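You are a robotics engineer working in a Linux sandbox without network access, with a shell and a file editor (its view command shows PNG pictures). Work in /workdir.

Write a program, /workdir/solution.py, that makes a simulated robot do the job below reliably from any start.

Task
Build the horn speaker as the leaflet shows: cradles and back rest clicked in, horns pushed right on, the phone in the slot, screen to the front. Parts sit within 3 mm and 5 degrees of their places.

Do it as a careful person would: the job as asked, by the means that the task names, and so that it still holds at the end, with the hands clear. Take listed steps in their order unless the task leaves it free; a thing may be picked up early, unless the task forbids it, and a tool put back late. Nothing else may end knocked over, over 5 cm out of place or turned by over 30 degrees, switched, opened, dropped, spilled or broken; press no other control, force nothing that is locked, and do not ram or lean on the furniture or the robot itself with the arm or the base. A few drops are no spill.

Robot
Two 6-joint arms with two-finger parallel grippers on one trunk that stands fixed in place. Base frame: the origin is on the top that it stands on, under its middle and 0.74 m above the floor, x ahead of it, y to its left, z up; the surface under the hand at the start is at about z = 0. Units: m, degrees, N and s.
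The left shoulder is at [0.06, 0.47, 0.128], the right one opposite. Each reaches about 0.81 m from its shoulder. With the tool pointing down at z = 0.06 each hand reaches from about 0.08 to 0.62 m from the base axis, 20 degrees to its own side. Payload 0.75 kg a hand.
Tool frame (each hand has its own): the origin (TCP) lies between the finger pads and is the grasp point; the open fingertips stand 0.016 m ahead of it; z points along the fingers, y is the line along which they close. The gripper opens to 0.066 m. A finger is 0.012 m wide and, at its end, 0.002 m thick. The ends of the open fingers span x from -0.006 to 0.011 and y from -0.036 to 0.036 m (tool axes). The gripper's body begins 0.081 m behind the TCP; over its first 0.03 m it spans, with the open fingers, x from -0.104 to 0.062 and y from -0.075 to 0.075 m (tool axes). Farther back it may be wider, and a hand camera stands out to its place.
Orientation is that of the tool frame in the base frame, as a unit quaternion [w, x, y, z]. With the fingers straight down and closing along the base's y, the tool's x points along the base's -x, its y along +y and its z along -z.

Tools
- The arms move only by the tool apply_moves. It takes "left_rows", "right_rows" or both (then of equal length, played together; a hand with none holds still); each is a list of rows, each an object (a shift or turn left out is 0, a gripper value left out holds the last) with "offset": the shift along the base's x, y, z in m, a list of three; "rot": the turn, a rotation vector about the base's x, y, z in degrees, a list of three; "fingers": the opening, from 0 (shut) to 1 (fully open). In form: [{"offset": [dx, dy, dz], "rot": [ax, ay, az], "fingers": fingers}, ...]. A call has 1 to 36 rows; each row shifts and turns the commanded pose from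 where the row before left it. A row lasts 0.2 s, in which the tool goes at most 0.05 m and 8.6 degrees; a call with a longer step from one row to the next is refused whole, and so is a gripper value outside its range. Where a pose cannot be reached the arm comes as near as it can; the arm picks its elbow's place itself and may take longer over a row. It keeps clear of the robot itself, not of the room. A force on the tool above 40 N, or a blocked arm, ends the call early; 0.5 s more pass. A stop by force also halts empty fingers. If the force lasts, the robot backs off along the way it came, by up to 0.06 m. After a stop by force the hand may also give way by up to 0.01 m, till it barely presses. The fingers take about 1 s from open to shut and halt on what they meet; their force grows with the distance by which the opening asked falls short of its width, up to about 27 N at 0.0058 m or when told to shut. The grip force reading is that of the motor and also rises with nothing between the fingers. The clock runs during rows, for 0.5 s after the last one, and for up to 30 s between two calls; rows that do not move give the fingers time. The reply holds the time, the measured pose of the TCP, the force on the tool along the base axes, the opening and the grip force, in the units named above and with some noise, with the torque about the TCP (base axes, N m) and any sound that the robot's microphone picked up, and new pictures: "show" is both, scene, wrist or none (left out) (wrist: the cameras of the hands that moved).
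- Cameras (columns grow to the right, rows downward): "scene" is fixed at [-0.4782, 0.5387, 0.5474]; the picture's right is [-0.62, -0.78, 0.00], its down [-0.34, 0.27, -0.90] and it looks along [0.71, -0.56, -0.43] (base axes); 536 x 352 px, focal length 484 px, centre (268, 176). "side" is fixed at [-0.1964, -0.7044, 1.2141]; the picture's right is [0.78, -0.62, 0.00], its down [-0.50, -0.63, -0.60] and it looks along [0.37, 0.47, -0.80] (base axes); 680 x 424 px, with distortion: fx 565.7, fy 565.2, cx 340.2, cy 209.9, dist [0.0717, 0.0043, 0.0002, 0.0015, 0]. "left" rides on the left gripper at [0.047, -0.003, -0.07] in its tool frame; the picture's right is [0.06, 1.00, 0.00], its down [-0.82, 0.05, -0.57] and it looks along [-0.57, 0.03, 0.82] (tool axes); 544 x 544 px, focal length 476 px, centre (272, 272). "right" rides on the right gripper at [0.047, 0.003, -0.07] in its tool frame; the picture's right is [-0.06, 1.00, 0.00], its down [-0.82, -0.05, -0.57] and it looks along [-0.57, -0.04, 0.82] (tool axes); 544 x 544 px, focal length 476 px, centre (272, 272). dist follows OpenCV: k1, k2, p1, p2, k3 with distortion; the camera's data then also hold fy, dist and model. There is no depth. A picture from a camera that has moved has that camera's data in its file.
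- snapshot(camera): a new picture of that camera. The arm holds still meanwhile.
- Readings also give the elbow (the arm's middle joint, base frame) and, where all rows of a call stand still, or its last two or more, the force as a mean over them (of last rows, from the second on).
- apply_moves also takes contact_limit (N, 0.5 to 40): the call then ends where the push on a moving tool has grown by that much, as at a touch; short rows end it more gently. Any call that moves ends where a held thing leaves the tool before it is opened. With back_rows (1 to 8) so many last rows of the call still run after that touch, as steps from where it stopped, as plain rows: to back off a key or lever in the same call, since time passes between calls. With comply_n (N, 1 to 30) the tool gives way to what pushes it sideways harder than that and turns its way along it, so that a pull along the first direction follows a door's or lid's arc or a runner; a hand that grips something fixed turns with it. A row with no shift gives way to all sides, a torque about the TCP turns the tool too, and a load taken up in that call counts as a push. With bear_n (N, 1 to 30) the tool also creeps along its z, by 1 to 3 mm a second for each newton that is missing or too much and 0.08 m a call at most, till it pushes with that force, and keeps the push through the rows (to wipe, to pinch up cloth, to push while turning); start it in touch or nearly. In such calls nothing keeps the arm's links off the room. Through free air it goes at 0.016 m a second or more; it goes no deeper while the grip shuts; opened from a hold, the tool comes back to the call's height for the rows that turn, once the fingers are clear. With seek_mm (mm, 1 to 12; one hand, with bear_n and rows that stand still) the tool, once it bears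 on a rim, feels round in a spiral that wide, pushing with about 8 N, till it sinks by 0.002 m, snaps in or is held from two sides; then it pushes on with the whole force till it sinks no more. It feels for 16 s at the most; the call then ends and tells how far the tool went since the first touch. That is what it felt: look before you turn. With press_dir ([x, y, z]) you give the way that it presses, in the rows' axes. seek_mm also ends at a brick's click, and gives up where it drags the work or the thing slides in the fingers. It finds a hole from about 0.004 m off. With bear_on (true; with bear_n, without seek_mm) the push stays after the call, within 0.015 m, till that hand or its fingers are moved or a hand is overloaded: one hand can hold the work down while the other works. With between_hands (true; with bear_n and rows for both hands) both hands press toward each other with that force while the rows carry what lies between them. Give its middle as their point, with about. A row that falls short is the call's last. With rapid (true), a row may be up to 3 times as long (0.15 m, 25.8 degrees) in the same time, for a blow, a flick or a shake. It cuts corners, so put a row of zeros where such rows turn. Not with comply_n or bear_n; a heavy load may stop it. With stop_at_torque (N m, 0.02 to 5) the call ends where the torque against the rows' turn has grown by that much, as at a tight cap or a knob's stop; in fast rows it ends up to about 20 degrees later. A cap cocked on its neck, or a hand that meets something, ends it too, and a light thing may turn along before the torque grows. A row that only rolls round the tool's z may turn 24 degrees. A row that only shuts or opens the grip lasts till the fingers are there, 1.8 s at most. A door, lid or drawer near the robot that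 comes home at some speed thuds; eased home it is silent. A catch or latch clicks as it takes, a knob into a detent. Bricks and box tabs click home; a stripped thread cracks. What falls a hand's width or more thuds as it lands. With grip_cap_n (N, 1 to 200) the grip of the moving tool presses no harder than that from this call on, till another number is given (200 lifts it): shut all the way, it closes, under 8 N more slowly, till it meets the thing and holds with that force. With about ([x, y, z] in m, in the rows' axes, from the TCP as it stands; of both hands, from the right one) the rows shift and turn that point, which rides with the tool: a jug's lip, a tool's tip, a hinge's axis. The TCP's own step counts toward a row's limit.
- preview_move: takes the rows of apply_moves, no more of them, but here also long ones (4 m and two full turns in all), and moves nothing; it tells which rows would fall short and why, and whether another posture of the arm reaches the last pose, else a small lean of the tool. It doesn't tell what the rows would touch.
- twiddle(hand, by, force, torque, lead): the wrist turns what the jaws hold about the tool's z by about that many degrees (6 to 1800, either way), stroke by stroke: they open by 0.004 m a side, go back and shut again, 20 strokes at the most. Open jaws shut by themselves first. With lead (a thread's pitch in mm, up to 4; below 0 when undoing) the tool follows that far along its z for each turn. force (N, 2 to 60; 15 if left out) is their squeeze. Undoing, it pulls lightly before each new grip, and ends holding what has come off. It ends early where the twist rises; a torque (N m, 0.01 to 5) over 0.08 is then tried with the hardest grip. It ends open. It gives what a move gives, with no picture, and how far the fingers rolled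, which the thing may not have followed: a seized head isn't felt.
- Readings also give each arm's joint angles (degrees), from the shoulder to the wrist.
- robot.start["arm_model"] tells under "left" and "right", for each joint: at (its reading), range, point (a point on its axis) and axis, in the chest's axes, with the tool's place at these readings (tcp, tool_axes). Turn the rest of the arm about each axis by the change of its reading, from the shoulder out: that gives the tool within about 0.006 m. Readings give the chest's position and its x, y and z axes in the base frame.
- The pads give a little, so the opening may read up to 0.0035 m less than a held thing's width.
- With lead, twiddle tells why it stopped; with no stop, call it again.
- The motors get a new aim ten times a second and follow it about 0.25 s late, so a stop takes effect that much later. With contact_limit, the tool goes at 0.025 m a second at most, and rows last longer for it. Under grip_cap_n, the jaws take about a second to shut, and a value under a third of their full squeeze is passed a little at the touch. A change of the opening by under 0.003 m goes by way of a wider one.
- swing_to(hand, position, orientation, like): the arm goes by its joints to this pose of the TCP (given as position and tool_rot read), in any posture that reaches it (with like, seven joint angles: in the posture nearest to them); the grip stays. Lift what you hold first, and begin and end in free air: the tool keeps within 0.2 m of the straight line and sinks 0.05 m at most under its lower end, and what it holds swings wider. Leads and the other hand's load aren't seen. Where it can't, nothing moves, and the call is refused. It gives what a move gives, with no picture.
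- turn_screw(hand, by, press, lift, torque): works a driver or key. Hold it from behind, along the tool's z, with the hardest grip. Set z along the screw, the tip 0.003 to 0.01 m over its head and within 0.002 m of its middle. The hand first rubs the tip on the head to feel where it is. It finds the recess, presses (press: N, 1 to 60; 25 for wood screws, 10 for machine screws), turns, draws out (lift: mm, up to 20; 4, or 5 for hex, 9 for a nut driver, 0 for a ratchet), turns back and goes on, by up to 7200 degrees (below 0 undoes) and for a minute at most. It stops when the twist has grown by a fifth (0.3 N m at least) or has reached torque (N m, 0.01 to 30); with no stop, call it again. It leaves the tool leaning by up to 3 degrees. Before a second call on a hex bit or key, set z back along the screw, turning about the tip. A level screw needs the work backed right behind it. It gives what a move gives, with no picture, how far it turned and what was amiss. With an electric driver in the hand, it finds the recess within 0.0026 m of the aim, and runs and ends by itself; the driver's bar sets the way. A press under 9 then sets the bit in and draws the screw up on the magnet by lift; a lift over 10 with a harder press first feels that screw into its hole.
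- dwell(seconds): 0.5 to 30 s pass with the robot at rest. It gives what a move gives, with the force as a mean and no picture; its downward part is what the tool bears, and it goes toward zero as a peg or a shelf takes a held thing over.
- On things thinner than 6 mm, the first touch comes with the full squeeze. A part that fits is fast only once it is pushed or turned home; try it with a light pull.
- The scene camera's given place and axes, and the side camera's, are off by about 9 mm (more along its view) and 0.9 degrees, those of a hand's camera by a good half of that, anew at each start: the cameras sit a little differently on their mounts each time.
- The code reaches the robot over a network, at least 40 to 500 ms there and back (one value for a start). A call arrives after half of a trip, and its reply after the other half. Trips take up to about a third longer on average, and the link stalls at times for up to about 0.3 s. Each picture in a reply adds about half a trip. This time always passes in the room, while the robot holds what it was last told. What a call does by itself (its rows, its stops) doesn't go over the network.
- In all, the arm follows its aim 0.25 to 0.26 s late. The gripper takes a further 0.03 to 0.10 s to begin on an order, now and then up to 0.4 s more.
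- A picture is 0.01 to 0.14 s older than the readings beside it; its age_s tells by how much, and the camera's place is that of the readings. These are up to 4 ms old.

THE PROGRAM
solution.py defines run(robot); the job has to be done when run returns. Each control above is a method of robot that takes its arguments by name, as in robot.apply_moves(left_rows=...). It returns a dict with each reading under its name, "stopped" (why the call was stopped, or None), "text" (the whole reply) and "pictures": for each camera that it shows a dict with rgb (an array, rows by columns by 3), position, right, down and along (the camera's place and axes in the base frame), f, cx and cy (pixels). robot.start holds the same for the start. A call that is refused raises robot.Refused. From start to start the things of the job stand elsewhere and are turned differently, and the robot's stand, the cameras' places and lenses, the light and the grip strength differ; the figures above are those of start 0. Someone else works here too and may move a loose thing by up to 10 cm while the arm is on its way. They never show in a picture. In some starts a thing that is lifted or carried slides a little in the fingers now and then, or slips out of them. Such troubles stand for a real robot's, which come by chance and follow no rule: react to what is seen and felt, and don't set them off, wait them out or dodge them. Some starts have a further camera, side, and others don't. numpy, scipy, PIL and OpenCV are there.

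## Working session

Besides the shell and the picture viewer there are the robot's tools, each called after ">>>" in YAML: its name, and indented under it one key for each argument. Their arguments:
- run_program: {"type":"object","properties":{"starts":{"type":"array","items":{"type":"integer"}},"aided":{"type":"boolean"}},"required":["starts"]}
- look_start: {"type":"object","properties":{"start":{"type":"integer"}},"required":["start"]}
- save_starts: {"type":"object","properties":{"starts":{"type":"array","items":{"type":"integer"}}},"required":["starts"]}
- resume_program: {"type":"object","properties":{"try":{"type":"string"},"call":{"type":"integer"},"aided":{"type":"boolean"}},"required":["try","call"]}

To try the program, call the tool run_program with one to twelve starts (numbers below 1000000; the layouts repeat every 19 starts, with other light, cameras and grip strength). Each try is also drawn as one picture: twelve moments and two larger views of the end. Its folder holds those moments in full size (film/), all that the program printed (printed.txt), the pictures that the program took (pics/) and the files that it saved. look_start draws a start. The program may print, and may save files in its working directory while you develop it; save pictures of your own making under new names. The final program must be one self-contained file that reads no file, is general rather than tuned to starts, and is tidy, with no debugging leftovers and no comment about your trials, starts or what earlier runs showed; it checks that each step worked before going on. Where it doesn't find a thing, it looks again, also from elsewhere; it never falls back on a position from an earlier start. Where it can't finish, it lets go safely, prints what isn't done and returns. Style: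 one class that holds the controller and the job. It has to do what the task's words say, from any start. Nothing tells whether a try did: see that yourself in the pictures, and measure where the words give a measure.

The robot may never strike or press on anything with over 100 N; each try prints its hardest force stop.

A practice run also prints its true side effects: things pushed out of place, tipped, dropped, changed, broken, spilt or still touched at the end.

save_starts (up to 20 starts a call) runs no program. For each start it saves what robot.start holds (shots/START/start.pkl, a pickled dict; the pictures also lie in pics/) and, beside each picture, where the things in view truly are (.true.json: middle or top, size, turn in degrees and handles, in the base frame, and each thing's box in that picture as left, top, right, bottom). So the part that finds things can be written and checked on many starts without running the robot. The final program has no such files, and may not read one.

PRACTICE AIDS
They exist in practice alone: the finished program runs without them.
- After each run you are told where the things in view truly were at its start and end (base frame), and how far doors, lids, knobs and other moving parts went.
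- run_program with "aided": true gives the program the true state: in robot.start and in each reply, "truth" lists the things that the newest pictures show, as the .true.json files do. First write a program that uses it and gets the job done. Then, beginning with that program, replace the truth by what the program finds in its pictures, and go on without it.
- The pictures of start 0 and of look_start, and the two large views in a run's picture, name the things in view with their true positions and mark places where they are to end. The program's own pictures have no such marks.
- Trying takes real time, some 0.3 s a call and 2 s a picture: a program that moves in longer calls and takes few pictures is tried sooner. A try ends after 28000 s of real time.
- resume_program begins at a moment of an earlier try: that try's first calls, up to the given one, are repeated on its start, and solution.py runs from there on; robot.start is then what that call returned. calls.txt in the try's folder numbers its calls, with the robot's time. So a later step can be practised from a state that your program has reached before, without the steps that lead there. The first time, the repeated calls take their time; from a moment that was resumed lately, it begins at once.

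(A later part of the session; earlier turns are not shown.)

```bash
cd /workdir && ls && wc -l src/*.py && cat build.sh
```

```text
build.sh
dev
pics
runs
shots
solution.py
src
start0
tmp
tools_view.py
   325 src/a_geometry.py
   254 src/b_vision.py
    59 src/c_arm.py
   272 src/d_control.py
   288 src/e_seeing.py
   105 src/f_finding.py
   345 src/g_handling.py
   247 src/h_job.py
  1895 total
#!/bin/bash
cd /workdir; cat src/[a-z]_*.py > solution.py
for t in "$@"; do cat $t >> solution.py; done
python3 -c "compile(open('solution.py').read(),'solution.py','exec')"
```

```bash
cd /workdir && cat src/a_geometry.py
```

```text
"""Builds the horn speaker: cradles, duct, horns, back rest and phone, in the leaflet's order.

Every part has a simple solid model. Fitting the models' edges to the hand cameras' pictures tells
where the cameras and the parts truly are, and from that each arm's errors are learnt on the way.
One hand holds a part while the other one watches it go in.

Lengths are in mm and angles in degrees. Poses are 4 x 4 matrices in the frame of the parts board:
its origin lies on the table under the middle of the speaker's base, x points to the back, z up.
"""
import itertools
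from types import SimpleNamespace

import cv2
import numpy as np
from scipy.spatial import ConvexHull
from scipy.spatial.transform import Rotation

RAD = np.pi / 180
HANDS = ("left", "right")
OTHER = {"left": "right", "right": "left"}
SIDE = {"left": 1, "right": -1}
DOWN = np.array([0.0, 0.0, -1.0])


# ---------------------------------------------------------------------------------------- poses

def shift(x=0.0, y=0.0, z=0.0):
    pose = np.eye(4)
    pose[:3, 3] = x, y, z
    return pose


def turn(x=0.0, y=0.0, z=0.0):
    """The pose turned by the rotation vector (x, y, z)."""
    pose = np.eye(4)
    pose[:3, :3] = cv2.Rodrigues(np.array([x, y, z], float) * RAD)[0]
    return pose


def inverse(pose):
    back = np.eye(4)
    back[:3, :3] = pose[:3, :3].T
    back[:3, 3] = -pose[:3, 3] @ pose[:3, :3]
    return back


def carry(pose, points):
    return np.asarray(points) @ pose[:3, :3].T + pose[:3, 3]


def gap(start, end):
    """Shift and rotation vector, along the outer axes, that lead from one pose to another."""
    spin = Rotation.from_matrix(end[:3, :3] @ start[:3, :3].T).as_rotvec(degrees=True)
    return np.concatenate([end[:3, 3] - start[:3, 3], spin])


def nudged(pose, step):
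    """The pose after a step as gap() gives it."""
    moved = turn(*step[3:]) @ pose
    moved[:3, 3] = pose[:3, 3] + step[:3]
    return moved


def sizes(step):
    return np.linalg.norm(step[:3]), np.linalg.norm(step[3:])


def spread(distance, angle):
    """Standard deviations of a pose."""
    return np.concatenate([np.broadcast_to(distance, 3), np.broadcast_to(angle, 3)]).astype(float)


def pointing(yaw, lean=0.0):
    """A tool that points down, leans the way its camera looks and has that camera look towards yaw."""
    return turn(z=yaw) @ turn(y=180 - lean)


# --------------------------------------------------------------------------------------- models

COLOURS = {  # logarithms of brightness, red over green and green over blue, facing up, against the board's
    "table": (-0.6, -0.14, -0.25), "board": (0, 0, 0), "wood": (0.43, 0, 0.1), "rim": (-0.2, 0.04, 0.01),
    "hole": (-0.9, 0.04, 0), "dark": (-0.17, -0.15, -0.19), "black": (-0.55, -0.14, -0.17),
    "orange": (0.14, 0.35, 0.34), "grey": (0.48, -0.14, -0.14), "teal": (0.12, -0.92, -0.17),
    "screen": (-0.1, -0.08, -0.17), "paper": (0.8, -0.14, -0.14), "robot": (-0.5, -0.13, -0.15),
}
STUFF = {name: index for index, name in enumerate(COLOURS)}
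TONES = np.array(list(COLOURS.values()), np.float32)
TO_TONE = np.array([(1 / 3, 1, 0), (1 / 3, -1, 1), (1 / 3, 0, -1)], np.float32)  # from logarithms of red, green, blue


def box(x0, x1, y0, y1, z0, z1):
    return np.array(list(itertools.product((x0, x1), (y0, y1), (z0, z1))), float)


def prism(outline, axis, low, high):
    return np.array([np.insert(np.array(point, float), axis, level)
                     for point in outline for level in (low, high)])


def rounded(a0, a1, b0, b1, radius):
    arc = np.linspace(0, np.pi / 2, 4)
    return [(a + sa * radius * (np.cos(t) - 1), b + sb * radius * (np.sin(t) - 1))
            for a, sa in ((a0, -1), (a1, 1)) for b, sb in ((b0, -1), (b1, 1)) for t in arc]


def disc(radius, x=0.0):
    return [(x + radius * np.cos(t), radius * np.sin(t)) for t in np.arange(8) * np.pi / 4]


def socket(x, y, outer, inner, top):
    """Four walls on the board round a rectangular hole."""
    walls = []
    for s in (-1, 1):
        walls.append(box(x + s * inner[0], x + s * outer[0], y - outer[1], y + outer[1], 9, top))
        walls.append(box(x - inner[0], x + inner[0], y + s * inner[1], y + s * outer[1], 9, top))
    return walls


def convex(stuff, corners):
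    """A convex piece: its planes and their stuff, its edges, and points all over its faces."""
    hull = ConvexHull(corners)
    _, first, plane_of = np.unique(hull.equations.round(3), axis=0, return_index=True, return_inverse=True)
    planes, plane_of = hull.equations[first], plane_of.ravel()
    stuffs = np.full(len(planes), STUFF[stuff])
    if stuff == "wood":  # plywood is darker on its cut edges
        stuffs[np.abs(planes[:, np.ptp(corners, axis=0).argmin()]) < 0.9] = STUFF["rim"]
    edges = [corners[np.delete(triangle, k)]
             for i, triangle in enumerate(hull.simplices) for k, j in enumerate(hull.neighbors[i])
             if j > i and hull.equations[i, :3] @ hull.equations[j, :3] < 0.9995]
    triangles = corners[hull.simplices]
    areas = np.linalg.norm(np.cross(*(triangles[:, 1:] - triangles[:, :1]).transpose(1, 0, 2)), axis=1) / 2
    random = np.random.default_rng(0)
    chosen = random.choice(len(areas), int(hull.area / 10) + 1, p=areas / areas.sum())
    dots = np.einsum("ni,nij->nj", random.dirichlet((1, 1, 1), len(chosen)), triangles[chosen])
    return SimpleNamespace(corners=corners, planes=planes, stuffs=stuffs, edges=edges,
                           skin=np.c_[dots, planes[plane_of[chosen], :3], stuffs[plane_of[chosen]]])


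def model(**pieces):
    """A solid made of convex pieces, given as lists of corner sets by the name of their stuff."""
    solids = [convex(stuff, corners) for stuff, corner_sets in pieces.items() for corners in corner_sets]
    points, ways = [], []
    for a, b in (edge for solid in solids for edge in solid.edges):
        length = np.linalg.norm(b - a)
        count = max(1, round(length / (2 if length < 160 else 6)))
        points.append(a + np.outer((np.arange(count) + 0.5) / count, b - a))
        ways.append(np.tile((b - a) / length, (count, 1)))
    points = np.vstack(points)
    corners = np.vstack([solid.corners for solid in solids])
    outline = np.vstack([corners, points])
    skin = np.vstack([solid.skin for solid in solids])
    for solid in solids:
        skin = skin[((skin[:, :3] + 0.01 * skin[:, 3:6]) @ solid.planes[:, :3].T + solid.planes[:, 3]).max(1) > 0]
    return SimpleNamespace(
        solids=solids, points=points, ways=np.vstack(ways), corners=corners,
        outline=outline[np.unique((outline // 4).astype(int), axis=0, return_index=True)[1]],
        skin=np.random.default_rng(0).permutation(skin)[:600].astype(np.float32),
        lows=np.array([solid.corners.min(0) for solid in solids]),
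        highs=np.array([solid.corners.max(0) for solid in solids]),
        middle=(corners.min(0) + corners.max(0)) / 2)


def finger(side):
    """A finger in the tool's frame, with the gripper shut."""
    blade = [(x, y, 16) for x in (0.3, 10.3) for y in (0, 1.5)]
    blade += [(-23.8, 6.6, -50), (-23.8, 21.5, -50), (19.4, 4.1, -30), (19.4, 21.5, -30), (19.4, 7, -50)]
    root = prism([(19, -30), (29, -40), (29, -52), (18, -81), (-15, -81), (-23.8, -50)], 1, 7, 22)
    return model(robot=[np.array(blade) * (1, side, 1), root * (1, side, 1)])


BOTH = (-1, 1)
MODELS = {
    "board": model(
        board=[box(-80, 150, -350, 350, 0, 9)],
        dark=[box(a * 58.5, a * 28, b * 75.4, b * 83.5, 9, 15) for a in BOTH for b in BOTH]
        + [box(a * 58.5, a * 50.4, b * 53, b * 75.4, 9, 15) for a in BOTH for b in BOTH]
        + [box(15, 31, b * 255, b * 295, 9, 28) for b in BOTH]
        + socket(103, -190, (35, 9), (20.8, 3.9), 18) + socket(103, -245, (35, 9), (20.8, 3.9), 18)
        + socket(123, -65, (13, 37), (4.8, 29.8), 31) + socket(127, 70, (10, 28), (4, 22.8), 43)),
    "base": model(
        wood=[prism(rounded(-50, 50, -75, 75, 6), 2, 9, 21)],
        hole=[box(31.75, 38.25, -15.25, 15.25, 20, 21.02)]
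        + [box(-20.25, 20.25, b * 39.75, b * 46.25, 20, 21.02) for b in BOTH]),
    "cradle": model(
        wood=[box(-22.5, 22.5, -3, 3, 8, 34)]
        + [prism([(a * 38, 8), (a * 38, 60), (a * 26.2, 60), (a * 22.5, 55.3), (a * 22.5, 8)], 1, -3, 3)
           for a in BOTH],
        rim=[box(-20, 20, -3, 3, 0, 8)]),
    "duct": model(
        grey=[np.vstack([box(-22, 22, -75, 75, -22, 22), box(-20.4, 20.4, -78, 78, -20.4, 20.4)])],
        dark=[box(-26, 26, b * 35.5, b * 39, -26, 26) for b in BOTH]
        + [box(-19.5, 19.5, b * 77, b * 78.02, -19.5, 19.5) for b in BOTH],
        black=[box(-5, 5, -30, 30, 21, 22.02)]),
    "horn": model(
        orange=[box(10.6, 44.5, -25, 25, -25, 25),
                np.vstack([box(10.6, 10.6, -25, 25, -25, 25), box(-44.5, -44.5, -44, 44, -44, 44)])],
        hole=[box(43.5, 44.52, -22.5, 22.5, -22.5, 22.5), box(-44.52, -44, -42, 42, -42, 42)]),
    "rest": model(
        wood=[prism(rounded(-22, 22, 100, 126, 5) + [(-22, 8), (22, 8)], 0, -3, 3)],
        rim=[box(-3, 3, -15, 15, 0, 8)],
        dark=[box(-29, -3, -14.8, 14.8, 101.7, 114)]),
    "phone": model(
        teal=[prism(rounded(-29, 29, 0, 124, 7), 0, -4, 4)],
        screen=[prism(rounded(-27, 27, 2, 122, 5), 0, -4.05, -3)]),
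    "leaflet": model(paper=[prism([(-96, 0), (-96, 2), (94, 265), (96, 264), (-94, 0)], 1, -210, 210)]),
    "hand": model(robot=[
        box(-24, 24, -78, 78, -116, -78), box(-36, 26, -30, 30, -230, -116), box(24, 62, -14, 14, -100, -72),
        prism([(-30, -160), (-30, -127), (-103, -93), (-118, -125), (-75, -165)], 1, -26, 26)]),
    "finger+": finger(1),
    "finger-": finger(-1),
    "link": model(robot=[box(-25, 310, -30, 30, -25, 25)]),
    "stand": model(robot=[
        prism(disc(48), 2, 0, 75), np.vstack([prism(disc(26), 2, 75, 76), prism(disc(26, -150), 2, 600, 601)])]
        + [prism(disc(radius), 2, 0, top) + (60, b * 470, 0) for b in BOTH for radius, top in ((105, 20), (65, 150))]),
}

KIND = {"board": "board", "base": "base", "leaflet": "leaflet", "stand": "stand", "duct": "duct",
        "left cradle": "cradle", "right cradle": "cradle", "left horn": "horn", "right horn": "horn",
        "back rest": "rest", "phone": "phone"}

HOLDERS = {  # where the board holds a part ready
    "left cradle": shift(103, -190, 10), "right cradle": shift(103, -245, 10),
    "left horn": shift(-9.6, 275, 53), "right horn": shift(-9.6, -275, 53),
    "back rest": shift(127.3, 70, 9) @ turn(y=-1.5), "phone": shift(123, -65, 9),
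}

PLACES = {  # where the parts belong on the base, in the leaflet's order
    "left cradle": shift(0, 43, 13), "right cradle": shift(0, -43, 13), "duct": shift(0, 0, 69),
    "left horn": shift(0, 90.75, 69) @ turn(z=-90), "right horn": shift(0, -90.75, 69) @ turn(z=90),
    "back rest": shift(35, 0, 13), "phone": shift(0, 0, 50),
}

ALIKE = {  # turns that leave a part as it is
    "cradle": [turn(), turn(z=180)], "duct": [turn(), turn(z=180)], "rest": [turn()], "phone": [turn()],
    "horn": [turn(x=angle) for angle in (0, 90, 180, -90)],
}

HALF_TURNS = [turn(), turn(x=180), turn(y=180), turn(z=180)]
FLIPS = {  # turns after which a part looks much as before
    "duct": [turn(y=angle) for angle in (0, 90, 180, -90)], "horn": [turn()],
    **{kind: [shift(z=z) @ half @ shift(z=-z) for half in HALF_TURNS[:count]]
       for kind, z, count in (("cradle", 34, 2), ("rest", 67, 4), ("phone", 62, 4))},
}

PLAY = {  # how far a part of the speaker may shift unseen
    "base": spread((0.3, 0.3, 0.02), (0.02, 0.02, 0.2)), "cradle": spread((0.3, 1.5, 0.3), (3, 0.3, 0.3)),
    "duct": spread((0.5, 2.5, 0.5), (1, 1, 0.5)), "horn": spread((0.7, 2.5, 1), (2, 1, 1)),
    "rest": spread((2, 0.3, 0.3), (0.3, 2, 0.3)), "phone": spread((1.5, 2, 0.5), (1.5, 1.5, 1)),
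}

RESTING = spread((2, 2, 0.4), (0.6, 0.6, 2))  # how far a part that lies or stands somewhere may be off

DEPTHS = {"cradle": 8, "rest": 8, "duct": 30, "horn": 31.75, "phone": 41}  # how far a part slides into its place
TABS = {"cradle": (0, 20), "rest": (1, 15)}  # the axis along which a tab runs, and half its length

FREE_SPOTS = [(x, b * y, 9) for x in (-10, 30, 70) for y in (160, 200, 260) for b in BOTH]

PINCH = shift(5.3, 0, 13)  # where the fingertips bear, in the tool's frame
HAND_OVER_COST = 6
SLIDE = 20  # how far a part may slide down in the fingers unnoticed
LIFT = 65  # how far a part is lifted before it is carried off


def new_grasp(grip, width, cost=0.0, deeper=0.0):
    """A way to hold a part; grip is its pose in the tool's frame, and the hand aims that much deeper."""
    return SimpleNamespace(grip=grip, width=width, cost=cost, deeper=deeper, unclear=False)


def pinches(points, axis, width, cost, plate=None):
    """Grasps from all sides at these points of a part, closing along an axis.

    For a plate, given by its thin axis and half its thickness, there are shallow ones too, for when it lies flat.
    """
    grasps = []
    for point, angle, side in itertools.product(points, range(0, 360, 10), BOTH):
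        across = side * np.eye(3)[axis]
        along = turn(*across * angle)[:3, :3] @ np.roll(across, 1)
        pinch = shift(*point)
        pinch[:3, :3] = np.array([np.cross(across, along), across, along]).T
        grasps.append(new_grasp(PINCH @ inverse(pinch), width, cost))
        if plate and abs(along[plate[0]]) > 0.6:
            thin, half = plate
            pinch[thin, 3] -= np.sign(along[thin]) * (np.abs(pinch[thin, :3]) @ (5, 0, 3) - half + 2)
            grasps.append(new_grasp(PINCH @ inverse(pinch), width, cost + 1, deeper=1.5))
    return grasps


GRASPS = {
    "cradle": pinches([(0, 0, 17)], 1, 6, 0) + pinches([(a * 12, 0, 19) for a in BOTH], 1, 6, 1.5)
    + pinches([(a * 30.2, 0, 48) for a in BOTH], 0, 15.5, 3, plate=(1, 3))
    + pinches([(a * 10, 0, 17) for a in (-1, 0, 1)], 2, 34, 2, plate=(1, 3)),
    "duct": pinches([(0, 0, -2)], 0, 44, 0) + pinches([(0, b * 15, -2) for b in BOTH], 0, 44, 0.7)
    + [grasp for axis in (0, 2) for grasp in pinches([(0, b * 57, 0) for b in BOTH], axis, 44, 2.5)],
    "horn": pinches([(26, 0, 0)], 1, 50, 0) + pinches([(26, 0, 0)], 2, 50, 0),
    "rest": pinches([(0, 0, 60), (0, 0, 121)], 0, 6, 2.5)
    + [grasp for z in (40, 65, 80, 95, 112) for grasp in pinches([(0, 0, z)], 1, 44, abs(z - 65) / 30, plate=(0, 3))],
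    "phone": pinches([(0, 0, 98)], 0, 8, 0) + pinches([(0, 0, 55)], 0, 8, 2)
    + [grasp for z in (40, 62, 85, 105) for grasp in pinches([(0, 0, z)], 1, 58, 1 + abs(z - 62) / 30, plate=(0, 4))],
}


def hand_solids(tool, opening):
    """The models and poses of a hand."""
    return {"hand": (MODELS["hand"], tool), "finger+": (MODELS["finger+"], tool @ shift(y=opening / 2)),
            "finger-": (MODELS["finger-"], tool @ shift(y=-opening / 2))}


def separation(first, first_pose, second, second_pose, limit):
    """About how far apart two solids are, up to limit; below zero where they overlap."""
    least = limit
    into_first = inverse(first_pose) @ second_pose
    for solid, other, pose in ((first, second, into_first), (second, first, inverse(into_first))):
        corners = carry(pose, other.corners)
        near = np.flatnonzero(((solid.lows - limit < corners.max(0)) & (solid.highs + limit > corners.min(0))).all(1))
        if not len(near):
            return limit
        points = carry(pose, other.outline)
        for i in near:
            close = points[((points > solid.lows[i] - limit) & (points < solid.highs[i] + limit)).all(1)]
            if len(close):
                planes = solid.solids[i].planes
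                least = min(least, (close @ planes[:, :3].T + planes[:, 3]).max(1).min())
    return least
```

```bash
cd /workdir && cat src/b_vision.py src/c_arm.py
```

```text
# --------------------------------------------------------------------------------------- vision

def project(view, points):
    """Pixels of points given in the camera's frame."""
    return points[..., :2] / np.maximum(points[..., 2:], 1e-3) * view.focal + view.centre


def sample(image, pixels):
    flat = pixels.reshape(-1, 2).astype(np.float32)
    padded = np.vstack([flat, np.zeros((-len(flat) % 1000 + 1000, 2), np.float32)]).reshape(-1, 1000, 2)
    values = cv2.remap(image, padded, None, cv2.INTER_LINEAR, borderMode=cv2.BORDER_REPLICATE)
    return values.reshape(-1, image.shape[2])[:len(flat)].reshape(*pixels.shape[:-1], image.shape[2])


def cast(view, pixels, scene):
    """Depth, stuff and normal of what the scene, a dict of (model, pose), shows at these pixels."""
    rays = np.c_[(pixels - view.centre) / view.focal, np.ones(len(pixels))]
    depth = np.full(len(pixels), 1e4)
    stuff = np.full(len(pixels), STUFF["table"])
    normal = np.tile((0.0, 0.0, 1.0), (len(pixels), 1))
    for shape, pose in scene.values():
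        to_camera = inverse(view.pose) @ pose
        eye, ways = inverse(to_camera)[:3, 3], rays @ to_camera[:3, :3]
        for solid in shape.solids:
            corners = carry(to_camera, solid.corners)
            if corners[:, 2].max() < 5:
                continue
            spots = project(view, corners)
            index = np.flatnonzero(((pixels >= spots.min(0)) & (pixels <= spots.max(0))).all(1)
                                   | (corners[:, 2].min() < 5))
            if not len(index):
                continue
            slope = ways[index] @ solid.planes[:, :3].T + 1e-12
            reach = -(solid.planes[:, :3] @ eye + solid.planes[:, 3]) / slope
            entries = np.where(slope < 0, reach, -np.inf)
            entry = entries.max(1)
            hit = (entry > 0) & (entry < depth[index]) & (entry <= np.where(slope > 0, reach, np.inf).min(1))
            index = index[hit]
            plane = entries[hit].argmax(1)
            depth[index], stuff[index] = entry[hit], solid.stuffs[plane]
            normal[index] = solid.planes[plane, :3] @ pose[:3, :3].T
    return depth, stuff, normal


def expected_tone(stuff, upward):
    """The colour of a face, which is the darker the less its normal points up."""
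    return TONES[stuff] + np.log(0.5 + 0.5 * np.clip(upward, -0.3, 1))[..., None] * np.float32((1, 0, 0))


def visible_edges(view, scene, names):
    """Points on the edges of the named things that the view shows, and the step of colour at each."""
    found = []
    for owner, name in enumerate(names):
        shape, pose = scene[name]
        to_camera = inverse(view.pose) @ pose
        local = carry(to_camera, shape.points)
        pixels = project(view, local)
        along = project(view, local + shape.ways @ to_camera[:3, :3].T) - pixels
        length = np.linalg.norm(along, axis=1)
        keep = (local[:, 2] > 20) & ((pixels > 4) & (pixels < view.size - 5)).all(1)
        keep &= length * local[:, 2] > 0.25 * view.focal
        found.append((np.full(keep.sum(), owner), carry(pose, shape.points[keep]), pixels[keep],
                      along[keep, ::-1] * (-1, 1) / length[keep, None], local[keep, 2]))
    owner, points, pixels, across, depth = (np.concatenate(column) for column in zip(*found))
    seen = np.flatnonzero(cast(view, pixels, scene)[0] > depth - 0.5)
    sides = np.vstack([pixels[seen] + 1.5 * across[seen], pixels[seen] - 1.5 * across[seen]])
    side_depth, stuff, normal = (x.reshape(2, len(seen), *x.shape[1:]) for x in cast(view, sides, scene))
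    tint = expected_tone(stuff, normal[..., 2]) @ np.linalg.inv(TO_TONE)
    keep = (stuff[0] != stuff[1]) | ((normal[0] * normal[1]).sum(1) < 0.85)
    keep &= (side_depth > depth[seen] - np.where(stuff == STUFF["robot"], 0, 12)).all(0)
    seen = seen[keep]
    return SimpleNamespace(owner=owner[seen], points=points[seen], pixels=pixels[seen],
                           across=across[seen], step=(tint[0] - tint[1])[keep])


def response(change, step):
    """How well a change of colour matches the expected step; any change counts where that is faint."""
    strength = np.linalg.norm(step, axis=-1)
    signed = (change * step).sum(-1) / (strength + 1e-6)
    return np.where(strength > 0.5, signed, 0.7 * np.linalg.norm(change, axis=-1))


def match_edges(view, edges, radius):
    """For each edge point the distance across to the picture's likeliest edge, and a weight."""
    offsets = np.arange(-radius - 2, radius + 2.01, 0.5)
    line = edges.pixels[:, None] + offsets[:, None] * edges.across[:, None]
    along = 1.5 * edges.across[:, None, ::-1] * (-1, 1)
    colour = sum(sample(view.image, line + k * along) for k in (-1, 0, 1)) / 3
    slope = response(colour[:, 4:] - colour[:, :-4], edges.step[:, None])
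    contrast = (slope / ((colour[:, 4:] + colour[:, :-4]).mean(-1) / 2 + 15)).clip(0)[:, 1:-1]
    peak = (slope[:, 1:-1] >= slope[:, :-2]) & (slope[:, 1:-1] > slope[:, 2:])
    weight = peak * contrast / (contrast + 0.2)
    offsets = offsets[3:-3]
    best = (weight * np.exp(-0.7 * (offsets / radius) ** 2)).argmax(1)
    rows = np.arange(len(best))
    before, top, after = (slope[rows, best + k] for k in range(3))
    weight = weight[rows, best] * (weight[rows, best] > 0.2)
    offset = offsets[best] + 0.25 * (before - after) / np.minimum(before - 2 * top + after, -1e-6)
    return offset * (weight > 0), weight


def edge_rates(view, edges, pivot):
    """How fast the edge points move across their edges in the picture when nudged about a pivot."""
    local = carry(inverse(view.pose), edges.points)
    depth = local[:, 2:]
    rate = np.c_[edges.across, -(edges.across * local[:, :2]).sum(1, keepdims=True) / depth] * view.focal / depth
    rate = rate @ view.pose[:3, :3].T
    return np.c_[rate, np.cross(edges.points - pivot, rate) * RAD]


def robust_step(rates, offsets, weights, radius, prior, pull):
    """The step that best explains the offsets, outliers aside, and its information matrix."""
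    step = np.zeros(len(prior))
    for _ in range(5):
        weighted = rates.T * (weights / (1 + ((offsets - rates @ step) / (0.25 * radius)) ** 2))
        information = weighted @ rates
        step = np.linalg.solve(information + np.diag(prior), weighted @ offsets + prior * pull)
    return step, information


def template_scores(view, edges, poses, blur=2.0):
    """How well the edges lie on the picture's for each of these poses of theirs in the camera's frame."""
    smooth = cv2.GaussianBlur(np.log(view.image + 8), (0, 0), blur)
    slopes = np.dstack([cv2.Sobel(smooth, -1, 1, 0), cv2.Sobel(smooth, -1, 0, 1)]) * blur / 3
    pick = np.random.default_rng(0).permutation(len(edges.points))[:250]
    points, across, step = (x[pick].astype(np.float32) for x in (edges.points, edges.across, edges.step))
    scores = []
    for batch in np.array_split(poses.astype(np.float32), len(poses) // 1000 + 1):
        pixels = np.rint(project(view, points @ batch[:, :3, :3].transpose(0, 2, 1) + batch[:, None, :3, 3]))
        inside = ((pixels >= 0) & (pixels < view.size)).all(-1)
        pixels = np.clip(pixels, 0, view.size - 1).astype(int)
        slope = slopes[pixels[..., 1], pixels[..., 0]]
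        fit = response(slope[..., :3] * across[:, :1] + slope[..., 3:] * across[:, 1:], step).clip(0)
        scores.append((inside * fit / (fit + 0.3)).sum(1) / max(len(points), 1))
    return np.concatenate(scores)


def misfit(tone, expected, dimmer=0.25):
    """How badly colours agree with the expected ones; they may lie in shadow by about dimmer."""
    off = tone - expected
    tolerance = 0.045 + 0.15 * np.abs(expected[..., 1:])
    square = (off[..., 0] / np.where(off[..., 0] < 0, dimmer, 0.22)) ** 2 + ((off[..., 1:] / tolerance) ** 2).sum(-1)
    return 1.5 * np.log1p(square / 3)


def colour_map(view, scene, cell=4):
    """For a grid of pixels: their colour, how badly the known scene explains it, and that scene's depth."""
    columns, rows = view.size // cell
    pixels = (np.dstack(np.meshgrid(np.arange(columns), np.arange(rows))).reshape(-1, 2) + 0.5) * cell - 0.5
    depth, stuff, normal = cast(view, pixels, scene)
    tone = np.log(cv2.resize(view.image, (columns, rows), interpolation=cv2.INTER_AREA) + 8).reshape(-1, 3) @ TO_TONE
    board = stuff == STUFF["board"]
    tone -= np.median(tone[board], 0) if board.sum() > 100 else np.median(tone, 0) - TONES[STUFF["table"]]
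    rays = np.c_[(pixels - view.centre) / view.focal, np.ones(len(pixels))] @ view.pose[:3, :3].T
    ground = view.pose[:2, 3] + rays[:, :2] * view.pose[2, 3] / np.maximum(-rays[:, 2:], 1e-3)
    beyond = (stuff == STUFF["table"]) & ~((ground > (-240, -520)) & (ground < (390, 520))).all(1)
    cost = misfit(tone, expected_tone(stuff, normal[:, 2]), 0.45)
    cost = np.minimum(cost, misfit(tone, expected_tone(STUFF["robot"], np.zeros(1)), 0.45) + 0.7)
    cost = np.where(beyond | (stuff == STUFF["paper"]) | (stuff == STUFF["screen"]), np.minimum(cost, 0.8), cost)
    cost = cv2.erode(cost.reshape(rows, columns), np.ones((2, 2)))
    depth = cv2.erode(depth.reshape(rows, columns), np.ones((3, 3)))
    layers = np.dstack([tone.reshape(rows, columns, 3), cost, depth]).astype(np.float32)
    return SimpleNamespace(view=view, cell=cell, layers=np.pad(layers, ((1, 1), (1, 1), (0, 0))))


def colours_at(colours, points):
    """What a colour map holds where points, given in the camera's frame, appear; and if it can show them."""
    limits = np.array(colours.layers.shape[1::-1]) - 1
    cells = np.clip((project(colours.view, points) + 0.5) / colours.cell + 1, 0, limits).astype(int)
    found = colours.layers[cells[:, 1], cells[:, 0]]
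    return found, (points[:, 2] > 20) & (points[:, 2] < found[:, 4] + 3)


def colour_scores(maps, shape, poses, count):
    """How much better the pictures' colours are explained with the solid at each of these poses."""
    skin, scores = shape.skin[:count], np.zeros(len(poses))
    for first in range(0, len(poses), 500):
        batch = poses[first:first + 500].astype(np.float32)
        expected = expected_tone(skin[:, 6].astype(int), batch[:, 2, :3] @ skin[:, 3:6].T)
        for colours in maps:
            seen = inverse(colours.view.pose).astype(np.float32) @ batch
            turned = seen[:, :3, :3].transpose(0, 2, 1)
            points = skin[:, :3] @ turned + seen[:, None, :3, 3]
            facing = -(points * (skin[:, 3:6] @ turned)).sum(-1) / np.maximum(points[..., 2], 20)
            pose, dot = np.nonzero(facing > 0)
            found, shown = colours_at(colours, points[pose, dot])
            gain = (found[:, 3] - misfit(found[:, :3], expected[pose, dot])) * facing[pose, dot]
            scores[first:first + 500] += np.bincount(pose, gain * shown, len(batch)) / len(skin)
    return scores


def stances(shape):
    """The turns in which a solid can rest on a level surface."""
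    hull = ConvexHull(shape.corners)
    triangles = shape.corners[hull.simplices]
    areas = np.linalg.norm(np.cross(*(triangles[:, 1:] - triangles[:, :1]).transpose(1, 0, 2)), axis=1) / 2
    normals = []
    for normal in hull.equations[np.argsort(-areas)[:(areas > 80).sum()], :3]:
        if all(normal @ other < 0.98 for other in normals):
            normals.append(normal)
    return np.array([Rotation.align_vectors([(0, 0, -1)], [normal])[0].as_matrix() for normal in normals])


def proposals(maps, shape, random, count=6000):
    """Poses of a solid that cover places where the pictures show its colour unexplained."""
    points = random.uniform((-200, -500, 2), (370, 500, 70), (150000, 3))
    main = np.bincount(shape.skin[:, 6].astype(int)).argmax()
    evidence = np.zeros(len(points))
    for colours in maps:
        found, shown = colours_at(colours, carry(inverse(colours.view.pose), points))
        evidence += shown * (found[:, 3] - np.minimum(*(misfit(found[:, :3], expected_tone(main, np.float32(up)))
                                                        for up in (0, 1))))
    weights = np.clip(evidence, 0.01, None) ** 3
    points = points[random.choice(len(points), count, p=weights / weights.sum())]
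    poses = poses_from(random.uniform(-1, 1, (count, 6)) * (0, 0, 0, 0, 0, 180))
    poses[:, :3, :3] = poses[:, :3, :3] @ random.choice(stances(shape), count)
    poses[:, :3, 3] = points - np.einsum("nij,nj->ni", poses[:, :3, :3], random.choice(shape.skin[:, :3], count))
    lowest = (poses[:, 2, :3] @ shape.corners.T).min(1) + poses[:, 2, 3]
    poses[:, 2, 3] += np.where((lowest < 0) | (random.random(count) < 0.6), random.choice((0, 9), count) - lowest, 0)
    return poses


def evolve(maps, shape, poses, random, scatter, rounds, keep):
    """Improves the best of these poses by trial, unlike ones each on its own; gives them, the best first."""
    middle = shift(*shape.middle)
    probes = np.c_[shape.skin[:8, :3], np.ones(8)].T
    for count in np.linspace(80, 400, rounds + 1).astype(int):
        lowest = (poses[:, 2, :3] @ shape.corners.T).min(1) + poses[:, 2, 3]
        scores = colour_scores(maps, shape, poses, count) - 0.05 * np.clip(-lowest - 3, 0, None)
        spots, best = poses @ probes, []
        while len(best) < keep and np.isfinite(scores.max()):
            best.append(scores.argmax())
            scores[np.linalg.norm(spots - spots[best[-1]], axis=1).mean(1) < 20] = -np.inf
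        leaders = poses[best]
        steps = poses_from(random.normal(0, scatter, (1200, 6)) * random.uniform(0.2, 1, (1200, 1)))
        tries = leaders[np.arange(1200) % len(best)] @ middle
        tries[:, :3, :3] = steps[:, :3, :3] @ tries[:, :3, :3]
        tries[:, :3, 3] += steps[:, :3, 3]
        poses = np.vstack([leaders, tries @ inverse(middle)])
        scatter, keep = 0.8 * scatter, max(4, int(0.7 * keep))
    return leaders


def pose_grid(x=(0,), y=(0,), z=(0,), about_x=(0,), about_y=(0,), about_z=(0,)):
    return poses_from(np.array(list(itertools.product(x, y, z, about_x, about_y, about_z)), float))


def poses_from(steps):
    poses = np.tile(np.eye(4), (len(steps), 1, 1))
    poses[:, :3, 3] = steps[:, :3]
    poses[:, :3, :3] = Rotation.from_rotvec(steps[:, 3:], degrees=True).as_matrix()
    return poses


# ----------------------------------------------------------------------------------------- arms

# Joints: waist, upper arm from upright, bend of the elbow, forearm roll, wrist pitch, wrist roll.
JOINT_LOW = np.array([-170, -88, 14, -130, 12, -170.0])
JOINT_HIGH = np.array([170, 79, 160, 130, 122, 170.0])
DEAD_BAND = np.array([0.27, 0.6, 0.5, 0.1, 0.15, 0.3])  # how far a joint trails its aim
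STIFFNESS = np.array([100, 200, 180, 50, 70, 15]) * 1000 * RAD  # N mm a degree
FULL_OPENING = 66.0

# What an arm may be off by: joint zeros, sag of the joints, place of the hand, place of the shoulder.
ERROR_SPREAD = np.concatenate([np.full(6, 2.0), (0, 0.2, 0.4, 1, 1.5, 0.2), spread(2, 0.6), spread(8, 1.0)]) + 1e-3
ERROR_DRIFT = np.concatenate([np.zeros(18), spread((0.2, 0.2, 0), (0, 0, 0.02))])  # the board may slide


def arm_chain(arm, joints):
    """The tool's pose as the motors would tell it, the upper arm's and forearm's, and the joints' axes."""
    waist = shift(*arm.shoulder) @ turn(z=joints[0])
    upper = waist @ turn(y=joints[1] - 90)
    fore = upper @ shift(arm.lengths[0]) @ turn(y=joints[2])
    rolled = fore @ shift(arm.lengths[1]) @ turn(x=joints[3])
    tool = rolled @ turn(y=joints[4] + 90) @ turn(z=joints[5]) @ shift(z=arm.lengths[2])
    return SimpleNamespace(
        tool=tool, upper=upper, fore=fore,
        pivots=np.array([frame[:3, 3] for frame in (waist, waist, fore, rolled, rolled, rolled)]),
        axes=np.array([waist[:3, 2], waist[:3, 1], waist[:3, 1], fore[:3, 0], rolled[:3, 1], tool[:3, 2]]))


def arm_joints(arm, tool):
    """The joint angles, elbow up, that bring the tool to a pose in the robot's frame, or nearest to it."""
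    upper, fore, hand = arm.lengths
    wrist = tool[:3, 3] - hand * tool[:3, 2] - arm.shoulder
    reach = np.linalg.norm(wrist)
    bend = np.arccos(np.clip((reach ** 2 - upper ** 2 - fore ** 2) / (2 * upper * fore), -1, 1))
    lift = np.arccos(wrist[2] / reach) - np.arctan2(fore * np.sin(bend), upper + fore * np.cos(bend))
    waist = np.arctan2(wrist[1], wrist[0])
    rest = (turn(z=waist / RAD) @ turn(y=(lift + bend) / RAD - 90))[:3, :3].T @ tool[:3, :3]
    wrist_angles = (np.arctan2(rest[1, 2], -rest[2, 2]), np.arccos(np.clip(rest[0, 2], -1, 1)),
                    np.arctan2(rest[0, 1], -rest[0, 0]))
    return np.array([waist, lift, bend, *wrist_angles]) / RAD


def jacobian(chain, point):
    """Shift and turn of a point of the hand for a degree of each joint."""
    return np.vstack([np.cross(chain.axes, point - chain.pivots).T * RAD, chain.axes.T])


def error_rates(chain, point):
    """Shift and turn of a point of the hand for a unit of each of the arm's errors."""
    joints = jacobian(chain, point)
    weights = ((carry(chain.upper, (150, 0, 0)), 8, 2), (carry(chain.fore, (150, 0, 0)), 8, 3),
               (carry(chain.tool, (0, 0, -120)), 9, 6))
    load = sum(-newtons * jacobian(chain, place)[2] / RAD / 1000 * (np.arange(6) < bearers)
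               for place, newtons, bearers in weights)
    rigid = []
    for axes, pivot in ((chain.tool[:3, :3], chain.tool[:3, 3]), (np.eye(3), chain.pivots[0])):
        rigid.append(np.block([[axes, np.cross(axes.T, point - pivot).T * RAD], [np.zeros((3, 3)), axes]]))
    return np.hstack([joints, joints * load, *rigid])
```

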